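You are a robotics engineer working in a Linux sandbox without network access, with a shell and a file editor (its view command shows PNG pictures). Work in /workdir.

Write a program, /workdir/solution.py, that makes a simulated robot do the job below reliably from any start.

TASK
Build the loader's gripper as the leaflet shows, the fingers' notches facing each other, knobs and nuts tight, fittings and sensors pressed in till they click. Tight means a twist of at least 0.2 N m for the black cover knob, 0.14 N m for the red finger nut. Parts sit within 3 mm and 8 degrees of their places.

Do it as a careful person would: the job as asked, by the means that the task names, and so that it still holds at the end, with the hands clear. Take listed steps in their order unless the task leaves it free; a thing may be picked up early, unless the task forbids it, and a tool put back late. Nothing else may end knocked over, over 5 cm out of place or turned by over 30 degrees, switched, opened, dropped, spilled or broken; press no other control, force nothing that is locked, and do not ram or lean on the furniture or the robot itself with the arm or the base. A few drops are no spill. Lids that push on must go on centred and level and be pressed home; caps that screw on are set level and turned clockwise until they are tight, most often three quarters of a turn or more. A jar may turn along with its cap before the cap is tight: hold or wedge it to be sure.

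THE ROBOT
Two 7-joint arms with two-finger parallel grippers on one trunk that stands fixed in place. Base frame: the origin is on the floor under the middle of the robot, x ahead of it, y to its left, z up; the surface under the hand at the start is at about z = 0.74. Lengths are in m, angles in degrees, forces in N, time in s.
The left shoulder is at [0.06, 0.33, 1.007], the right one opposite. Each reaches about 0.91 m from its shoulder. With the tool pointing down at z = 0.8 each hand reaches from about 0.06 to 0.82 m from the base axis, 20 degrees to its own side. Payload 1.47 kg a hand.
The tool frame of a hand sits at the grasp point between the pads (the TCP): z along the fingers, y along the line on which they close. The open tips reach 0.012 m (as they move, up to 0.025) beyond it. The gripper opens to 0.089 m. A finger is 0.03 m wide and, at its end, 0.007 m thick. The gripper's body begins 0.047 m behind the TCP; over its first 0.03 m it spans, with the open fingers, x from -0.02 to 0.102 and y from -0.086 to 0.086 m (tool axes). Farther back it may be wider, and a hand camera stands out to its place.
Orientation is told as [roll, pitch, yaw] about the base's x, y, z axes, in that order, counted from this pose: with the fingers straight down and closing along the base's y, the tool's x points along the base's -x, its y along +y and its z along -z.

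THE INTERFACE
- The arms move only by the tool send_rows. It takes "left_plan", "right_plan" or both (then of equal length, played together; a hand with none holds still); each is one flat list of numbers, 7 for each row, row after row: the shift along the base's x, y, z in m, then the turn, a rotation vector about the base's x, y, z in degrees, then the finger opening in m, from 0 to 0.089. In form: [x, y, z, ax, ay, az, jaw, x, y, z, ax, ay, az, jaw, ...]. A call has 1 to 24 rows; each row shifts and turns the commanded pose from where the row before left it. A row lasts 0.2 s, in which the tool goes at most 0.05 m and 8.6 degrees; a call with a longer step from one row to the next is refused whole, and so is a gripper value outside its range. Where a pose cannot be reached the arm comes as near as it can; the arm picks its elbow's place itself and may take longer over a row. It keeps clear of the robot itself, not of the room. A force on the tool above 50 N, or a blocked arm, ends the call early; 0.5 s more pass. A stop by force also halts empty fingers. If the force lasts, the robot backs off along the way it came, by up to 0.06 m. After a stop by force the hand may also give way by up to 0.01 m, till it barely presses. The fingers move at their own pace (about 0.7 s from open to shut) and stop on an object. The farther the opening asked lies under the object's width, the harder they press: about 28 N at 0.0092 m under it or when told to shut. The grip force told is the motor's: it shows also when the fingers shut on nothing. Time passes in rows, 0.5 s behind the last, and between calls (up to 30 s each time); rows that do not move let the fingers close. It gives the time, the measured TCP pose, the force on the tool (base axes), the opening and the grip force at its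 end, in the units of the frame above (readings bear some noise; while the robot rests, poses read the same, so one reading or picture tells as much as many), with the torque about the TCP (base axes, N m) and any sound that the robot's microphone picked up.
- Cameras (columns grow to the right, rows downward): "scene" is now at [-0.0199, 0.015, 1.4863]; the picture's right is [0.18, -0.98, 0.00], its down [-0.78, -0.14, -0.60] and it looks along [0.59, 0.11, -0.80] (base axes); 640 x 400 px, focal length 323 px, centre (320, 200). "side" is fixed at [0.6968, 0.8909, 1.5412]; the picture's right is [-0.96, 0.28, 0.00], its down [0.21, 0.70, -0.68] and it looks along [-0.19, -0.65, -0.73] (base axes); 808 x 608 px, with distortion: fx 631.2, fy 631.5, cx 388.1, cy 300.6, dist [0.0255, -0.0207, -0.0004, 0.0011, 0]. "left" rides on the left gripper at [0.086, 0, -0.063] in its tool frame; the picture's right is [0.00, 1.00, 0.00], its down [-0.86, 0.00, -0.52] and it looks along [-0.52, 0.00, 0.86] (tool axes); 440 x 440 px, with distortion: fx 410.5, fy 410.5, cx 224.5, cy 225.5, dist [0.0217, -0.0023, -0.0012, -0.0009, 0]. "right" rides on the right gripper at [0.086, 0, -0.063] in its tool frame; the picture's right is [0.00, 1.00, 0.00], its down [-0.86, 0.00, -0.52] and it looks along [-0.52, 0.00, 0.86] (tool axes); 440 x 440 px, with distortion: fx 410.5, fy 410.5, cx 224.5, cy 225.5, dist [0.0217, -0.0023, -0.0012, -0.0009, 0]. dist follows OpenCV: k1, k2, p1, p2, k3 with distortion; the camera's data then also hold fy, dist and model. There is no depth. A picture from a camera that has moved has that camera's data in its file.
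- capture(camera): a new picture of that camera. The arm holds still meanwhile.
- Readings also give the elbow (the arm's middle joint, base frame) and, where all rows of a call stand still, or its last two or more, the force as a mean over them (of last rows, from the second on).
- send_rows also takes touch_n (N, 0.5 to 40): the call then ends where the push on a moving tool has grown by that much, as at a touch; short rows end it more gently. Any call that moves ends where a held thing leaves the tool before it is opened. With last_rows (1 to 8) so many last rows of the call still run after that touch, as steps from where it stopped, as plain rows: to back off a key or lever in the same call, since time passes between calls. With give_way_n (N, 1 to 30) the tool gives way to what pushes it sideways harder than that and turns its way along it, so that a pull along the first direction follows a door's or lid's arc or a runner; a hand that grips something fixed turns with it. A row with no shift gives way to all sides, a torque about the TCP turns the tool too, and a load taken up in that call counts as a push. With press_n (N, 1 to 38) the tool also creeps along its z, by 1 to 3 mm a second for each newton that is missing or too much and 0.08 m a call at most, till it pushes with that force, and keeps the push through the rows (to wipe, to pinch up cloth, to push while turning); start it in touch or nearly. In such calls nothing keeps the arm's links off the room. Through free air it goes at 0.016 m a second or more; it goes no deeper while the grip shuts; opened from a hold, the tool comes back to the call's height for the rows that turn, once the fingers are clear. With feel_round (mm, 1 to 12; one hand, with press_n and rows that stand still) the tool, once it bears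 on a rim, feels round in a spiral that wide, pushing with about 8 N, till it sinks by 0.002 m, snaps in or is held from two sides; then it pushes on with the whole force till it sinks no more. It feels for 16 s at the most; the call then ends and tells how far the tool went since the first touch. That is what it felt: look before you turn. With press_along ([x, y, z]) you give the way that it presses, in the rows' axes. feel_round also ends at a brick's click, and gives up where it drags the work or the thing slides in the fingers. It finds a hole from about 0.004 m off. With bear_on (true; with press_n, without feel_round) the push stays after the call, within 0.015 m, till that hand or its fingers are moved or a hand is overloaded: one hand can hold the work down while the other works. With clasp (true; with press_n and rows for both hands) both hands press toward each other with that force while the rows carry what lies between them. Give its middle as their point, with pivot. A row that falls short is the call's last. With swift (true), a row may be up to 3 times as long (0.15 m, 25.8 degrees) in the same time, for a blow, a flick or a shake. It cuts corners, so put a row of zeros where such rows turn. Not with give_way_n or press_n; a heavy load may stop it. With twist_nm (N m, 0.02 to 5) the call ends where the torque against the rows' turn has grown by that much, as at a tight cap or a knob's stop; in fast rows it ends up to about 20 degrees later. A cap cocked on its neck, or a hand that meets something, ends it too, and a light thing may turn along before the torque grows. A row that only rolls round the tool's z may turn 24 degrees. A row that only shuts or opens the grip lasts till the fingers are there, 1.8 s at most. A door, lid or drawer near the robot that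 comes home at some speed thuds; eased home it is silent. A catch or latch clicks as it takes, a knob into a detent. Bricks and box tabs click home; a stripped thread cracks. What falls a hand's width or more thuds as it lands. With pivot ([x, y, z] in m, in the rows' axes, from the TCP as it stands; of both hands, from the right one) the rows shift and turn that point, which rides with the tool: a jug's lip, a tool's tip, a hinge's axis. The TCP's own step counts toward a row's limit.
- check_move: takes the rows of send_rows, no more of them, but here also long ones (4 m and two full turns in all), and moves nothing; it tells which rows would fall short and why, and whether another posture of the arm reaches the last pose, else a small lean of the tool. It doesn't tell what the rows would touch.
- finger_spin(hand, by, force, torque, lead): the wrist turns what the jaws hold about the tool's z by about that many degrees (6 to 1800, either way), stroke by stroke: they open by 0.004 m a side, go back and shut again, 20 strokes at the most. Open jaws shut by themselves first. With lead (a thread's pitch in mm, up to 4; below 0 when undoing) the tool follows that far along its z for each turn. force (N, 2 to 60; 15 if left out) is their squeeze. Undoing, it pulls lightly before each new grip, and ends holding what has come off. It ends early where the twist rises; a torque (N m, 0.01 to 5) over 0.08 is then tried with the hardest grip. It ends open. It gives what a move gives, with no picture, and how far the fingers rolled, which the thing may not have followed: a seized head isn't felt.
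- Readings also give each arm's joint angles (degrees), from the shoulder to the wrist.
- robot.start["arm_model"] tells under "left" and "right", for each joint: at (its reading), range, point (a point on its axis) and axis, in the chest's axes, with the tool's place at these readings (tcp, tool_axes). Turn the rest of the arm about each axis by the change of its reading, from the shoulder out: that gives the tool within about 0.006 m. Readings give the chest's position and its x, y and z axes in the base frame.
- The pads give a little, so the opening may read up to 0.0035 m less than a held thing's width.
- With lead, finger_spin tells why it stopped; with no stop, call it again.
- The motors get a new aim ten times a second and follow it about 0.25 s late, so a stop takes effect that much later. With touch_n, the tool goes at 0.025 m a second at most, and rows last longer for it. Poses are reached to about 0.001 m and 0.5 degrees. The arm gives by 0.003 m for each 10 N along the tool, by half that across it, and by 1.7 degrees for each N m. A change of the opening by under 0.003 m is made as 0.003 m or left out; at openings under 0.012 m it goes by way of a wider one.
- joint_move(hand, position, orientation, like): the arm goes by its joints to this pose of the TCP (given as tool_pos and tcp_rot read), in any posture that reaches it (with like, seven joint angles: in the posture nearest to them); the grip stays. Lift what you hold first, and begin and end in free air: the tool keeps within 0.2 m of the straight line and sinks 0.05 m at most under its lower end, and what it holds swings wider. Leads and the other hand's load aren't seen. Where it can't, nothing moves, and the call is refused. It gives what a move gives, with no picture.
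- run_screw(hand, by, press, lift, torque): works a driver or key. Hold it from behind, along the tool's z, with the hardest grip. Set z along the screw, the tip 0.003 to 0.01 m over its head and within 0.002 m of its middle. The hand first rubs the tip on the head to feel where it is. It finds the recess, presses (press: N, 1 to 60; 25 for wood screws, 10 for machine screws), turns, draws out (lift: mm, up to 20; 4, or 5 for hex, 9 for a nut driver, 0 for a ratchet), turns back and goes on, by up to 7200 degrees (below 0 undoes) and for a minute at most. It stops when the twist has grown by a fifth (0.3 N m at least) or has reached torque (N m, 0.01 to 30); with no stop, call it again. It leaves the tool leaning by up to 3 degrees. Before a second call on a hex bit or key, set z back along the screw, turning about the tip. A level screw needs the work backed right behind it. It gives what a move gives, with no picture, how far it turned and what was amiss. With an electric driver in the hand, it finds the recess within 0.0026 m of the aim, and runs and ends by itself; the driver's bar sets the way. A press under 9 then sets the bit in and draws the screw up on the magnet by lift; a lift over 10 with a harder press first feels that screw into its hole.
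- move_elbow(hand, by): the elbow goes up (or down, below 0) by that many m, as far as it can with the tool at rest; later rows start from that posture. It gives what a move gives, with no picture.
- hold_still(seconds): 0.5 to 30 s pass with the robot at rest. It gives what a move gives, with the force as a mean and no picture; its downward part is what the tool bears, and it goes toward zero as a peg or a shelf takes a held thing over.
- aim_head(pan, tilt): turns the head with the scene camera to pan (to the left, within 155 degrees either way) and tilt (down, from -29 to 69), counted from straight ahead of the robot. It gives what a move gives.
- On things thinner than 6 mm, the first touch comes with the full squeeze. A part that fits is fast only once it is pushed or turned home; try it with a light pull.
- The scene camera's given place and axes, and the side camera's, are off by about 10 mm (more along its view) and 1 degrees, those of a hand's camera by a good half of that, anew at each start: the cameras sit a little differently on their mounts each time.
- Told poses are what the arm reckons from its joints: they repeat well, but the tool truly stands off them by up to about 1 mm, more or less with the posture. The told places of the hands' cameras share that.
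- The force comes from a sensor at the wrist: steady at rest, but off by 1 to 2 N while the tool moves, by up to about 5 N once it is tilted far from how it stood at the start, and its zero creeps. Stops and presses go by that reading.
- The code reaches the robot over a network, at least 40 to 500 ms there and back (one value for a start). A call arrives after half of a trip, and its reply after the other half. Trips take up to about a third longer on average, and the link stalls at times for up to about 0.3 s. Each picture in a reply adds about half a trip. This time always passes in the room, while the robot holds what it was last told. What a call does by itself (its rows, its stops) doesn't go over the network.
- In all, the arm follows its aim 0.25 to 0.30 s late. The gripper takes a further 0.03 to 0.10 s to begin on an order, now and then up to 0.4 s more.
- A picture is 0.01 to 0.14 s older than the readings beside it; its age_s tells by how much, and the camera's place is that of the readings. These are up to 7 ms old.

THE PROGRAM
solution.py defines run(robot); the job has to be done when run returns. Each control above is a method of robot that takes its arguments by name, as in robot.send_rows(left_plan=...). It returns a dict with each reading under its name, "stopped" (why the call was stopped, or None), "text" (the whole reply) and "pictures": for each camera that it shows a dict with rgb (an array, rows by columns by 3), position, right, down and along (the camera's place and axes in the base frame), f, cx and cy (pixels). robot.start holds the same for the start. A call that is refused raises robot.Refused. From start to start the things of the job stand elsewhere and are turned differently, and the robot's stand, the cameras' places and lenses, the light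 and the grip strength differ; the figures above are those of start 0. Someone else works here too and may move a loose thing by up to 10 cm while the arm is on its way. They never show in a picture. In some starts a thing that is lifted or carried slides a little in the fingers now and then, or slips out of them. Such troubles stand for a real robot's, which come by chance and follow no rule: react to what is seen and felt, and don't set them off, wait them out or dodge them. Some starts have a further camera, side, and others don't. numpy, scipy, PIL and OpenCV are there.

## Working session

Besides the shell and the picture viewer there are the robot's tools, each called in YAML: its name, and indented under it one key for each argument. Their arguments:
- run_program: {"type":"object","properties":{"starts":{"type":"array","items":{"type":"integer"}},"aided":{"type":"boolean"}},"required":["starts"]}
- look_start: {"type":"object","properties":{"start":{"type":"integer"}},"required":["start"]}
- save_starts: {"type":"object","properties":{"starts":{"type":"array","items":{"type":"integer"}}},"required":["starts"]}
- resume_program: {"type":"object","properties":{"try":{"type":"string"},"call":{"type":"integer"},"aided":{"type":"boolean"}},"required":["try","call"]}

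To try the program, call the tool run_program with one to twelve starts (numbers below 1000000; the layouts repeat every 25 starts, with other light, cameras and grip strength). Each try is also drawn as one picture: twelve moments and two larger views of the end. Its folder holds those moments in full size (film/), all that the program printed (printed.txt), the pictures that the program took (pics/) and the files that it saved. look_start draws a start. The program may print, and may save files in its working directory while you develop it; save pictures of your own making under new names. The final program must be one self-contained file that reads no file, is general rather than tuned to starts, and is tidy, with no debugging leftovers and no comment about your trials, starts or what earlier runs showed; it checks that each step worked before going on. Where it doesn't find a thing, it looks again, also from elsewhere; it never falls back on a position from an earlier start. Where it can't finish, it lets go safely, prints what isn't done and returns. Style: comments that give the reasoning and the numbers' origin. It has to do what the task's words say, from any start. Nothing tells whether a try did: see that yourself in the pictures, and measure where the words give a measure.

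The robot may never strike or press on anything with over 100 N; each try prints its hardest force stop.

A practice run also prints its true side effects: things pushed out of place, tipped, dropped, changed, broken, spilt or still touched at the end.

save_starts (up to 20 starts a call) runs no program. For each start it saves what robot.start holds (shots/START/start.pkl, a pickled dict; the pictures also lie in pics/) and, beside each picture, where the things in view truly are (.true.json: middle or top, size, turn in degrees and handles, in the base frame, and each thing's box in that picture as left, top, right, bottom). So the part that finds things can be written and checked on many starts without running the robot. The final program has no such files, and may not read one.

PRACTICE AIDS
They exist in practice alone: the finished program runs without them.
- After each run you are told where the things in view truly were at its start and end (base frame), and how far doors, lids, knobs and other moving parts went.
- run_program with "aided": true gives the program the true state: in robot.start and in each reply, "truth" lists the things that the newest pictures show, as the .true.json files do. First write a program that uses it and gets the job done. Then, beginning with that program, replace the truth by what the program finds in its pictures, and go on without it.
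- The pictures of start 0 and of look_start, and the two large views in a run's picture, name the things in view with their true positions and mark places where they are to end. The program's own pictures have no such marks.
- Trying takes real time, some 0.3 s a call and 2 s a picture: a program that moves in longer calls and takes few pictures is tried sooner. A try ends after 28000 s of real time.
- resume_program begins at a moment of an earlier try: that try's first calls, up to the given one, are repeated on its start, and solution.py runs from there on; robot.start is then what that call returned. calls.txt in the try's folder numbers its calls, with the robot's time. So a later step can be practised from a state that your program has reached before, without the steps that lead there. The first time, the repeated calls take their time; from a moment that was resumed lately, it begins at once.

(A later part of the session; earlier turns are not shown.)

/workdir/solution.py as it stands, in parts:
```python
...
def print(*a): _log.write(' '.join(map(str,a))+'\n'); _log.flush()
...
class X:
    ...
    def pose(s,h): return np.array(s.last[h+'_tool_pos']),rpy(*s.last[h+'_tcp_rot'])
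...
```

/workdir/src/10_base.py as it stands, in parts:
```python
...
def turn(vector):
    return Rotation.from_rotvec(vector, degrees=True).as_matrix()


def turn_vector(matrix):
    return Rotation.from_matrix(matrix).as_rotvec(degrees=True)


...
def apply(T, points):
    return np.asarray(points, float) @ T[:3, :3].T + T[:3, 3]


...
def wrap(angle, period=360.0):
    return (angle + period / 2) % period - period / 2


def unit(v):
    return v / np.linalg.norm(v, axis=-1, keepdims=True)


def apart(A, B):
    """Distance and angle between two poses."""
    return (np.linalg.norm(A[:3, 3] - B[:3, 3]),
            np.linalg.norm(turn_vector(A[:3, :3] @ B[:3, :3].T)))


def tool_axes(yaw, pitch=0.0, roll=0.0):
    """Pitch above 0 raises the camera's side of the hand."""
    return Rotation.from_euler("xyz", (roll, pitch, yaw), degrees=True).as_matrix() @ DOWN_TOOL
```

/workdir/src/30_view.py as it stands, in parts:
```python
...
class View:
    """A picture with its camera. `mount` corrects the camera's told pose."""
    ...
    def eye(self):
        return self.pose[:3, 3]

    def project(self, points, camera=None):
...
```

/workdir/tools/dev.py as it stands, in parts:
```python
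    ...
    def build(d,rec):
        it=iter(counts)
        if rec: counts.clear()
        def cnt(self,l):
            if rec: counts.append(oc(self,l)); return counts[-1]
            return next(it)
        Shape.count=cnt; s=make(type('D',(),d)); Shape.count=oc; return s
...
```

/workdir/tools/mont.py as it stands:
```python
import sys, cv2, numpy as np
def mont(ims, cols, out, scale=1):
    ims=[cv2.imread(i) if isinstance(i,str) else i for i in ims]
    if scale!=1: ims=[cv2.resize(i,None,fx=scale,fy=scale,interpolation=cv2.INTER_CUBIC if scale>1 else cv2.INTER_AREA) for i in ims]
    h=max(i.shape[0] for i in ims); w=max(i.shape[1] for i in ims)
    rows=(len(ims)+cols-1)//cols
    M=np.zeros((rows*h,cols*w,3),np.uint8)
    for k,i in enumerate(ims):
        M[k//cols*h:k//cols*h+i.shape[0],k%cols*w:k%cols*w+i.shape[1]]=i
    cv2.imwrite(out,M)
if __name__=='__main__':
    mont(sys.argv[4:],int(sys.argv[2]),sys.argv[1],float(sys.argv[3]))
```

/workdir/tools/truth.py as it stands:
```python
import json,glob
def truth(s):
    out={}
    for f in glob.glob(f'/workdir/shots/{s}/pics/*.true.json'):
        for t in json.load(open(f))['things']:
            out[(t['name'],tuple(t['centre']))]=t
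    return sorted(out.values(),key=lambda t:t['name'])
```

View /workdir/v/a.png

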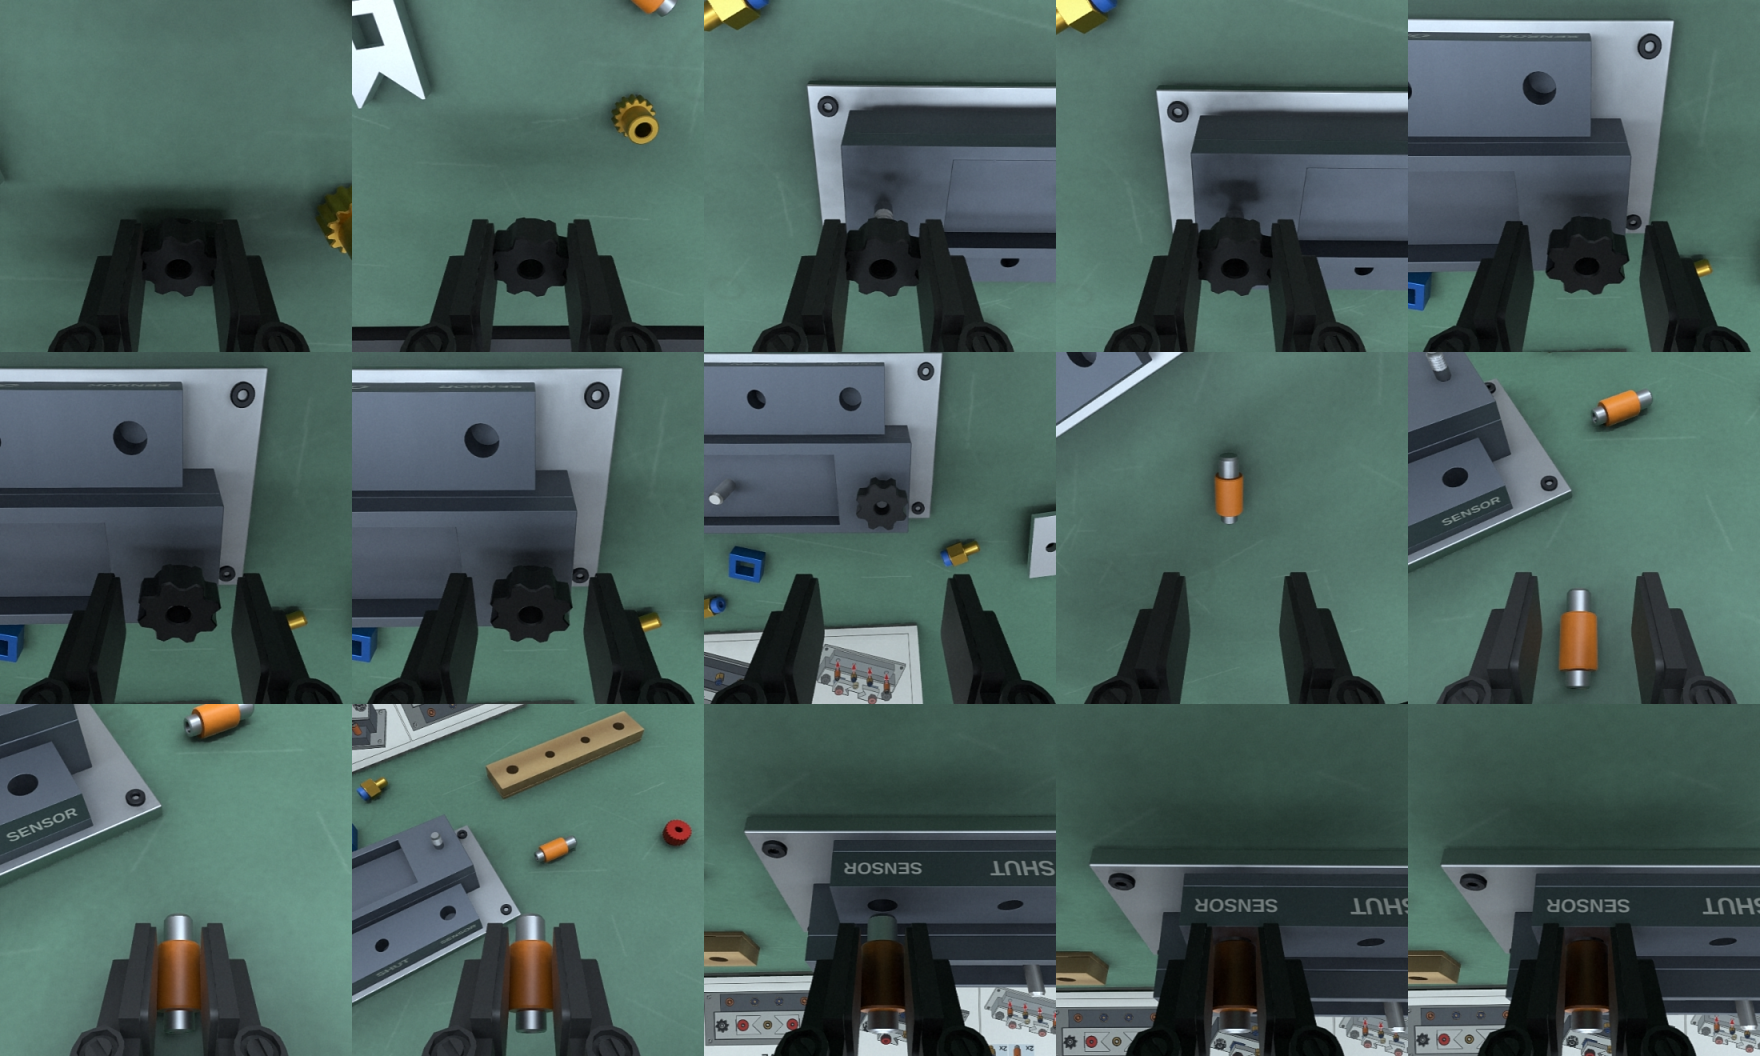

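```bash
cd /workdir
cat > src/60_arm.py <<'E'


# --------------------------------------------------------------------------
# The arms
# --------------------------------------------------------------------------

class Trouble(Exception):
    """A step did not work out; the caller looks again and retries."""


class Kinematics:
    """The arm model of robot.start, to tell beforehand which poses an arm reaches."""

    def __init__(self, start, hand):
        model = start["arm_model"][hand]
        chest = pose(start["chest position"], np.array(start["chest axes"]).T)
        self.at = np.radians(model["at"])
        self.limits = np.radians(model["range"]).T
        self.points = apply(chest, model["point"])
        self.axes = unit(np.array(model["axis"]) @ chest[:3, :3].T)
        self.tool = chest @ pose(model["tcp"], np.array(model["tool_axes"]).T)
        self.shoulder = self.points[0]
        self.sense = np.sign(self.axes[0, 2])  # the left arm counts its rolling joints the other way

    def forward(self, joints):
        """Tool poses, joint axes and points on them, for rows of joint angles (radians)."""
        T = np.tile(np.eye(4), (len(joints), 1, 1))
        axes, points = [], []
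        for axis, point, angle in zip(self.axes, self.points, (joints - self.at).T):
            axes.append(T[:, :3, :3] @ axis)
            points.append(T[:, :3, :3] @ point + T[:, :3, 3])
            link = np.tile(np.eye(4), (len(joints), 1, 1))
            link[:, :3, :3] = Rotation.from_rotvec(np.outer(angle, axis)).as_matrix()
            link[:, :3, 3] = point - link[:, :3, :3] @ point
            T = T @ link
        return T @ self.tool, np.stack(axes, 1), np.stack(points, 1)

    def solve(self, targets):
        """Elbow-up postures (degrees) for tool poses, and which of the poses are reached."""
        targets = np.array(targets)
        reach = targets[:, :3, 3] - self.shoulder
        bearing = np.arctan2(reach[:, 1], reach[:, 0])
        heading = np.arctan2(-targets[:, 0, 1], targets[:, 1, 1])  # where the hand camera's side faces
        rest = np.tile([0.0, 0.4, 0.0, 1.8, 0.0, 0.6, 0.0], (len(targets), 1))
        rest[:, 0] = self.sense * bearing
        rest[:, 6] = -self.sense * wrap(heading + np.pi - bearing, 2 * np.pi)
        # Keep 10 degrees from each joint's end, and the elbow 12 degrees short of
        # straight (23), so that small corrections remain possible.
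        low, high = self.limits + np.radians([[10], [-10]])
        low[3] = np.radians(35)
        joints = np.clip(rest, low, high)
        for step in range(45):
            tools, axes, points = self.forward(joints)
            twist = Rotation.from_matrix(targets[:, :3, :3] @ tools[:, :3, :3].transpose(0, 2, 1)).as_rotvec()
            miss = np.c_[targets[:, :3, 3] - tools[:, :3, 3], 0.25 * twist]
            J = np.concatenate([np.cross(axes, tools[:, None, :3, 3] - points), 0.25 * axes], 2)
            pull = -0.2 * (step < 32) * joints * (0, 0, 1, 0, 0.5, 0, 0)
            free = np.ones_like(joints, bool)
            for _ in range(2):  # the second pass leaves out joints that run into their ends
                A = J * free[..., None]
                wish = pull * free
                lack = miss - (A * wish[..., None]).sum(1)
                gram = A.transpose(0, 2, 1) @ A + 2e-4 * np.eye(6)
                change = wish + (A @ np.linalg.solve(gram, lack[..., None]))[..., 0]
                free &= ~((joints <= low) & (change < 0) | (joints >= high) & (change > 0))
            change *= np.minimum(1, 0.35 / (np.abs(change).max(1, keepdims=True) + 1e-9))
            joints = np.clip(joints + change, low, high)
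        return np.degrees(joints), np.linalg.norm(miss, axis=1) < 1.0 * MM


ROW_SHIFT, ROW_TURN, ROW_ROLL, CALL_ROWS = 0.048, 8.4, 23.5, 24  # just under the limits of send_rows
WIDE_OPEN = 0.089


class Arm:
    def __init__(self, robot, hand):
        self.robot, self.hand = robot, hand
        self.side = 1 if hand == "left" else -1
        self.kinematics = Kinematics(robot.start, hand)
        self.mount = np.eye(4)
        self.read(robot.start)
        self.aim = self.tool  # the commanded pose, from which the next row counts
        self.jaw = min(self.width, WIDE_OPEN)

    def read(self, reply):
        roll, pitch, yaw = reply[f"{self.hand}_tcp_rot"]
        self.tool = pose(reply[f"{self.hand}_tool_pos"], tool_axes(yaw, pitch, roll))
        self.joints = np.array(reply[f"{self.hand}_joint angles"])
        self.force = np.array(reply[f"{self.hand}_contact_force"])
        self.moment = np.array(reply[f"{self.hand}_moment"])
        self.width = reply[f"{self.hand}_gripper_width"]
        self.reply = reply

    def play(self, poses, jaw=None, **options):
        """Sends one row for each pose; True if a stop ended them early."""
        self.jaw = self.jaw if jaw is None else float(np.clip(jaw, 0, WIDE_OPEN))
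        for first in range(0, len(poses), CALL_ROWS):
            plan = []
            for T in poses[first:first + CALL_ROWS]:
                plan += [*(T[:3, 3] - self.aim[:3, 3]), *turn_vector(T[:3, :3] @ self.aim[:3, :3].T), self.jaw]
                self.aim = T
            reply = self.robot.send_rows(**{f"{self.hand}_plan": [float(v) for v in plan]}, **options)
            self.read(reply)
            log_reply(self, len(plan) // 7, options)  #DEV
            if reply["stopped"]:
                self.aim = self.tool
                return True
        return False

    def line(self, start, end, shift=ROW_SHIFT, angle=ROW_TURN):
        """Poses in even steps along the straight way from start to end."""
        distance, rotation = apart(start, end)
        n = int(max(1, np.ceil(distance / shift), np.ceil(rotation / angle)))
        vector = turn_vector(end[:3, :3] @ start[:3, :3].T)
        return [pose(start[:3, 3] + (end[:3, 3] - start[:3, 3]) * k / n, turn(vector * k / n) @ start[:3, :3])
                for k in range(1, n + 1)]

    def move(self, target, shift=ROW_SHIFT, **options):
        return self.play(self.line(self.aim, target, shift), **options)

    def move_by_joints(self, target, like):
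        angles = Rotation.from_matrix(target[:3, :3] @ DOWN_TOOL).as_euler("xyz", degrees=True)
        try:
            self.read(self.robot.joint_move(hand=self.hand, position=target[:3, 3].tolist(),
                                            orientation=angles.tolist(), like=like.tolist()))
        except self.robot.Refused:
            log("joint_move refused", self.hand, target[:3, 3], angles, like)  #DEV
            return False
        log_reply(self, "joints", like.round())  #DEV
        self.aim = self.tool
        return apart(self.tool, target)[0] < 5 * MM

    def look(self):
        view = View(self.robot.capture(camera=self.hand)["pictures"][self.hand], self.mount)
        view.blocked = finger_mask(view, self.tool, self.width)
        log_view(self, view)  #DEV
        return view
E
cat > src/05_dev.py <<'E'
import numpy as np, pickle, time, os  #DEV
_LOG = []  #DEV
def log(*a):  #DEV
    if not _LOG: _LOG.append(open('log.txt', 'a') if not os.path.exists('/workdir/src') or os.getcwd() != '/workdir' else __import__('sys').stdout)  #DEV
    with np.printoptions(precision=4, suppress=True, linewidth=250): _LOG[0].write(' '.join(f'{v:.4g}' if isinstance(v, float) else str(v) for v in a) + '\n'); _LOG[0].flush()  #DEV
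def log_reply(arm, n, options):  #DEV
    r = arm.reply; known = ('left_', 'right_', 'chest', 'head', 't:', 'left joints', 'right joints')  #DEV
    extra = [l[:110] for l in r['text'].split('\n') if not l.startswith(known)]  #DEV
    log(f"    #{getattr(arm.robot, '_n', 0)} t={r['t']} {arm.hand[0]} {n} {options if len(options) else ''}", (arm.tool[:3, 3] * 1000).round(1), r[arm.hand + '_tcp_rot'], 'e', ((arm.tool - arm.aim)[:3, 3] * 1000).round(1), 'F', arm.force, 'Mz', arm.moment[2], 'w', arm.width, arm.joints.round().astype(int), *extra)  #DEV
def log_view(arm, view):  #DEV
    view.number = getattr(arm.robot, '_n', 0); log(f"    #{view.number} pic {arm.hand}")  #DEV
    with open('views.pkl', 'ab') as f: pickle.dump(dict(n=view.number, hand=arm.hand, tool=arm.tool, width=arm.width, mount=arm.mount, told=view.told), f)  #DEV
E
cat > tools/build.py <<'E'
import glob,sys
final='--final' in sys.argv
extra=[a for a in sys.argv[1:] if not a.startswith('--')]
txt=''.join(open(f).read() for f in sorted(glob.glob('/workdir/src/*.py'))+extra)
if final: txt=''.join(l for l in txt.splitlines(True) if not l.rstrip().endswith('#DEV'))
open('/workdir/solution.py','w').write(txt); compile(txt,'solution.py','exec'); print(len(txt.splitlines()),'lines')
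E
cat >> src/30_view.py <<'E'


def tip_reach(width):
    """How far the fingertips stand beyond the TCP: they swing on links 55 mm long."""
    return (np.sqrt(55.0 ** 2 - (width / MM / 2 - 9) ** 2) - 29.8) * MM


def finger_boxes(width):
    """(low, high) corners, in the tool frame, of the boxes that make up the two fingers."""
    tip, pad = tip_reach(width) / MM, width / MM / 2
    boxes = [((-15.5, pad, tip - 42), (15.5, pad + 7, tip)),
             ((-10, pad + 7, tip - 42), (10, pad + 14, tip - 10)),
             ((-14, pad + 2, tip - 56), (14, pad + 21, tip - 37))]
    return [np.array(box) * (1, side, 1) * MM for box in boxes for side in (-1, 1)]


def box_corners(box):
    return np.array(list(itertools.product(*box.T)))


def finger_mask(view, tool, width):
    mask = np.zeros(view.blocked.shape, np.uint8)
    for box in finger_boxes(width):
        pixels = view.project(apply(tool, box_corners(box)))
        cv2.fillConvexPoly(mask, cv2.convexHull(np.round(pixels).astype(np.int32)), 1)
    return cv2.dilate(mask, np.ones((5, 5), np.uint8)) > 0
E
cat > tools/e5.py <<'E'

def camera_pose(target, distance, yaw, pitch):
    R = tool_axes(yaw, pitch)
    return pose(np.array(target) - R @ (np.array([.086, 0, -.063]) + distance * np.array([-.517, 0, .856])), R)
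def run(robot):
    arms = [Arm(robot, h) for h in HANDS]; t0=time.time()
    for a in arms:
        T = [camera_pose((x, a.side * y, .74), .42, 180, 31) for x, y in ((.45, .45), (.75, .45), (.75, .15), (.45, .15))]
        q, ok = a.kinematics.solve(T); log(q, ok)
        a.move_by_joints(T[0], q[0]); a.T=T
    for a in arms:
        a.look()
        for T in a.T[1:]:
            a.move(T); a.look()
        a.move(a.T[0])
    log(time.time()-t0, t0)
E
python3 tools/build.py tools/e5.py
```

```text
462 lines
```

run_program:
  starts: [3,4,24]

```text
start 3: the program ran to its end; ended at 35 s after 18 calls; force stops 0; side effects: none; picture: runs/008_start3/film.png
truly, at the start (base frame, m): brass pinion middle [0.492, -0.02, 0.754], turned 11.0 degrees; slotted cover middle [0.74, 0.264, 0.757], turned -94.0 degrees; rack slide middle [0.401, -0.031, 0.767], turned -10.0 degrees; blue riser block middle [0.757, 0.029, 0.746], turned -42.0 degrees; notched finger middle [0.528, -0.458, 0.747], turned 134.0 degrees; rack slide middle [0.457, 0.239, 0.767], turned -6.0 degrees; blue riser block middle [0.413, -0.2, 0.746], turned 6.0 degrees; notched finger middle [0.622, -0.44, 0.747], turned 143.0 degrees; black cover knob middle [0.834, 0.248, 0.748], turned -24.0 degrees; red finger nut middle [0.414, -0.328, 0.748], turned -130.0 degrees; brass air fitting middle [0.906, -0.322, 0.748], turned -132.0 degrees; orange jaw sensor middle [0.868, -0.437, 0.748], turned 12.0 degrees; black cover knob middle [0.544, 0.17, 0.748], turned 17.0 degrees; red finger nut middle [0.424, -0.135, 0.748], turned 16.0 degrees; brass air fitting middle [0.664, -0.248, 0.748], turned -125.0 degrees; orange jaw sensor middle [0.572, -0.309, 0.748], turned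 -95.0 degrees
truly, at the end (base frame, m): brass pinion middle [0.492, -0.02, 0.754], turned 11.0 degrees; slotted cover middle [0.74, 0.264, 0.757], turned -94.0 degrees; rack slide middle [0.401, -0.031, 0.767], turned -10.0 degrees; blue riser block middle [0.757, 0.029, 0.746], turned -42.0 degrees; notched finger middle [0.528, -0.458, 0.747], turned 134.0 degrees; rack slide middle [0.457, 0.239, 0.767], turned -6.0 degrees; blue riser block middle [0.413, -0.2, 0.746], turned 6.0 degrees; notched finger middle [0.622, -0.44, 0.747], turned 143.0 degrees; black cover knob middle [0.834, 0.248, 0.748], turned -24.0 degrees; red finger nut middle [0.414, -0.328, 0.748], turned -130.0 degrees; brass air fitting middle [0.906, -0.322, 0.748], turned -132.0 degrees; orange jaw sensor middle [0.868, -0.437, 0.748], turned 12.0 degrees; black cover knob middle [0.544, 0.17, 0.748], turned 17.0 degrees; red finger nut middle [0.424, -0.135, 0.748], turned 16.0 degrees; brass air fitting middle [0.664, -0.248, 0.748], turned -125.0 degrees; orange jaw sensor middle [0.572, -0.309, 0.748], turned -95.0 degrees

start 4: the program ran to its end; ended at 28 s after 18 calls; force stops 0; side effects: none; picture: runs/008_start4/film.png
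truly, at the start (base frame, m): brass pinion middle [0.828, -0.074, 0.754], turned 10.0 degrees; slotted cover middle [0.769, 0.291, 0.757], turned -70.0 degrees; rack slide middle [0.475, 0.125, 0.767], turned -4.0 degrees; blue riser block middle [0.695, -0.374, 0.746], turned -53.0 degrees; notched finger middle [0.582, 0.182, 0.747], turned -19.0 degrees; rack slide middle [0.626, 0.336, 0.767], turned -31.0 degrees; blue riser block middle [0.61, -0.338, 0.746], turned 23.0 degrees; notched finger middle [0.501, -0.005, 0.747], turned -25.0 degrees; black cover knob middle [0.459, 0.214, 0.748], turned -54.0 degrees; red finger nut middle [0.627, -0.257, 0.748], turned 91.0 degrees; brass air fitting middle [0.85, -0.288, 0.748], turned -56.0 degrees; orange jaw sensor middle [0.902, -0.367, 0.748], turned 47.0 degrees; black cover knob middle [0.539, 0.306, 0.748], turned -81.0 degrees; red finger nut middle [0.826, -0.457, 0.748], turned 77.0 degrees; brass air fitting middle [0.608, -0.192, 0.748], turned 117.0 degrees; orange jaw sensor middle [0.691, -0.17, 0.748], turned -146.0 degrees
truly, at the end (base frame, m): brass pinion middle [0.828, -0.074, 0.754], turned 10.0 degrees; slotted cover middle [0.769, 0.291, 0.757], turned -70.0 degrees; rack slide middle [0.475, 0.125, 0.767], turned -4.0 degrees; blue riser block middle [0.695, -0.374, 0.746], turned -53.0 degrees; notched finger middle [0.582, 0.182, 0.747], turned -19.0 degrees; rack slide middle [0.626, 0.336, 0.767], turned -31.0 degrees; blue riser block middle [0.61, -0.338, 0.746], turned 23.0 degrees; notched finger middle [0.501, -0.005, 0.747], turned -25.0 degrees; black cover knob middle [0.459, 0.214, 0.748], turned -54.0 degrees; red finger nut middle [0.627, -0.257, 0.748], turned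 91.0 degrees; brass air fitting middle [0.85, -0.288, 0.748], turned -56.0 degrees; orange jaw sensor middle [0.902, -0.367, 0.748], turned 47.0 degrees; black cover knob middle [0.539, 0.306, 0.748], turned -81.0 degrees; red finger nut middle [0.826, -0.457, 0.748], turned 77.0 degrees; brass air fitting middle [0.608, -0.192, 0.748], turned 117.0 degrees; orange jaw sensor middle [0.691, -0.17, 0.748], turned -146.0 degrees

start 24: the program ran to its end; ended at 30 s after 18 calls; force stops 0; side effects: none; picture: runs/008_start24/film.png
truly, at the start (base frame, m): brass pinion middle [0.464, 0.125, 0.754], turned -27.0 degrees; slotted cover middle [0.69, 0.373, 0.757], turned -74.0 degrees; rack slide middle [0.661, 0.17, 0.767], turned -41.0 degrees; blue riser block middle [0.893, -0.333, 0.746], turned -138.0 degrees; notched finger middle [0.567, -0.232, 0.747], turned -160.0 degrees; rack slide middle [0.436, 0.224, 0.767], turned 135.0 degrees; blue riser block middle [0.789, -0.323, 0.746], turned -9.0 degrees; notched finger middle [0.426, 0.017, 0.747], turned 24.0 degrees; black cover knob middle [0.557, 0.319, 0.748], turned -71.0 degrees; red finger nut middle [0.428, -0.048, 0.748], turned 161.0 degrees; brass air fitting middle [0.616, -0.364, 0.748], turned 62.0 degrees; orange jaw sensor middle [0.492, -0.134, 0.748], turned 121.0 degrees; black cover knob middle [0.378, 0.335, 0.748], turned 154.0 degrees; red finger nut middle [0.701, -0.423, 0.748], turned 112.0 degrees; brass air fitting middle [0.527, -0.024, 0.748], turned -44.0 degrees; orange jaw sensor middle [0.564, -0.097, 0.751], turned -66.0 degrees
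truly, at the end (base frame, m): brass pinion middle [0.464, 0.125, 0.754], turned -27.0 degrees; slotted cover middle [0.69, 0.373, 0.757], turned -74.0 degrees; rack slide middle [0.661, 0.17, 0.767], turned -41.0 degrees; blue riser block middle [0.893, -0.333, 0.746], turned -138.0 degrees; notched finger middle [0.567, -0.232, 0.747], turned -160.0 degrees; rack slide middle [0.436, 0.224, 0.767], turned 135.0 degrees; blue riser block middle [0.789, -0.323, 0.746], turned -9.0 degrees; notched finger middle [0.426, 0.017, 0.747], turned 24.0 degrees; black cover knob middle [0.557, 0.319, 0.748], turned -71.0 degrees; red finger nut middle [0.428, -0.048, 0.748], turned 161.0 degrees; brass air fitting middle [0.616, -0.364, 0.748], turned 62.0 degrees; orange jaw sensor middle [0.492, -0.134, 0.748], turned 121.0 degrees; black cover knob middle [0.378, 0.335, 0.748], turned 154.0 degrees; red finger nut middle [0.701, -0.423, 0.748], turned 112.0 degrees; brass air fitting middle [0.527, -0.024, 0.748], turned -44.0 degrees; orange jaw sensor middle [0.564, -0.097, 0.751], turned -66.0 degrees
```

```bash
cd /workdir; ls runs; for d in runs/0*_start{3,4,24}; do tail -n1 $d/log.txt; stat -c '%y' $d/solution.py $d/log.txt; done; cut -c1-200 runs/*_start4/log.txt | head -24
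```

```text
003_start0
004_start0
005_start0
006_start0
007_start0
008_start24
008_start3
008_start4
29.76 1.798e+09
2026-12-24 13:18:31.384732783 +0000
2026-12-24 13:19:01.929203130 +0000
24.57 1.798e+09
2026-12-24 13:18:31.820810744 +0000
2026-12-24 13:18:57.156059226 +0000
25.57 1.798e+09
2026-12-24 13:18:30.976830901 +0000
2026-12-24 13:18:57.693507680 +0000
[[-18.1514 -44.1963  -5.4116 149.2207  10.8463  46.5614 -28.5103]
 [-13.4292  14.0688   1.7547  95.673    8.7862  40.1574 -17.0659]
 [ 20.0881  17.2931  -2.7834  90.9785 -12.0767  42.6243  24.4018]
 [ 26.6518 -37.0384   6.8812 144.2283 -16.7023  47.3461  41.7064]] [ True  True  True  True]
    #2 t=3.1 l joints [-18. -44.  -5. 149.  11.  47. -29.] [ 409.5  450.3 1061.2] [0.1, 30.9, -180.0] e [ 26.2 368.7   5. ] F [0.7 0.2 1.1] Mz 0.01 w 0.0888 [-18 -44  -5 149  11  47 -29]
[[-18.2398 -44.217   -5.4226 149.2122  10.8642  46.5919 -28.5776]
 [-13.5047  14.0506   1.7564  95.6697   8.81    40.172  -17.1111]
 [ 20.0198  17.249   -2.7755  91.0104 -12.0675  42.6214  24.3756]
 [ 26.5988 -37.1095   6.8799 144.2522 -16.6762  47.3726  41.6617]] [ True  True  True  True]
    #3 t=6.1 r joints [-18. -44.  -5. 149.  11.  47. -29.] [ 409.8 -450.1 1061.6] [-0.1, 30.9, 180.0] e [ -19.8 -167.9  -48. ] F [-0.1  0.  -0.4] Mz 0 w 0.0888 [-18 -44  -6 149  11  47 -28]
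    #4 pic left
    #5 t=9.2 l 7  [ 709.7  450.8 1063.7] [0.1, 30.9, 179.8] e [0.  0.8 2. ] F [0.7 0.1 1.1] Mz 0 w 0.0888 [-12  14   0  95  10  41 -18]
    #6 pic left
    #7 t=11.7 l 7  [ 709.7  149.4 1063.5] [0.0, 30.9, 179.9] e [ 0.  -0.6  1.8] F [0.8 0.3 0.7] Mz -0.01 w 0.0888 [ 14  17   4  91 -15  43  26]
    #8 pic left
    #9 t=14.8 l 7  [ 410.3  149.7 1062.8] [0.0, 30.9, 180.0] e [ 0.6 -0.3  1.1] F [0.9 0.3 1. ] Mz -0.01 w 0.0888 [ 22 -37  11 144 -12  47  38]
    #10 pic left
    #11 t=17.1 l 7  [ 409.3  450.2 1062.4] [0.2, 30.9, 180.0] e [-0.4  0.2  0.7] F [0.7 0.3 1.4] Mz -0.01 w 0.0888 [ 13 -52 -30 148 -22  49  -3]
    #12 pic right
    #13 t=20.2 r 7  [ 708.4 -450.8 1062.4] [-0.1, 30.9, -179.8] e [-1.3 -0.8  0.7] F [ 0.   0.1 -0.3] Mz 0 w 0.0888 [-11  14  -1  96  10  40 -18]
    #14 pic right
    #15 t=22.5 r 7  [ 708.9 -151.  1062.4] [0.0, 30.9, -180.0] e [-0.8 -1.   0.7] F [ 0.   0.  -0.6] Mz -0.02 w 0.0888 [ 15  17   3  91 -15  43  26]
    #16 pic right
    #17 t=25.6 r 7  [ 409.1 -149.4 1062.2] [0.1, 30.9, -179.8] e [-0.6  0.6  0.5] F [ 0.2  0.2 -0.1] Mz -0.01 w 0.0888 [ 22 -38  11 144 -13  47  39]
```

```bash
cd /workdir; sed -i 's/        self.aim = self.tool\n        return apart/XX/' src/60_arm.py; python3 - <<'E'
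import re
p='/workdir/src/60_arm.py'; s=open(p).read()
s=s.replace('''        log_reply(self, "joints", like.round())  #DEV
        self.aim = self.tool
        return apart(self.tool, target)[0] < 5 * MM''','''        arrived = apart(self.tool, target)[0] < 5 * MM
        self.aim = target if arrived else self.tool
        log_reply(self, "joints", like.round())  #DEV
        return arrived''')
open(p,'w').write(s)
E
F=($(ls runs/008_start4/pics/*.png | tail -n +5)); python3 tools/mont.py v/a.png 4 1 ${F[1]} ${F[2]} ${F[6]} ${F[5]} ${F[0]} ${F[3]} ${F[7]} ${F[4]}; python3 tools/mont.py v/b.png 5 0.55 $(for i in $(seq 9 23); do echo shots/$i/pics/000_scene.png; done)
```

```text
(no output)
```

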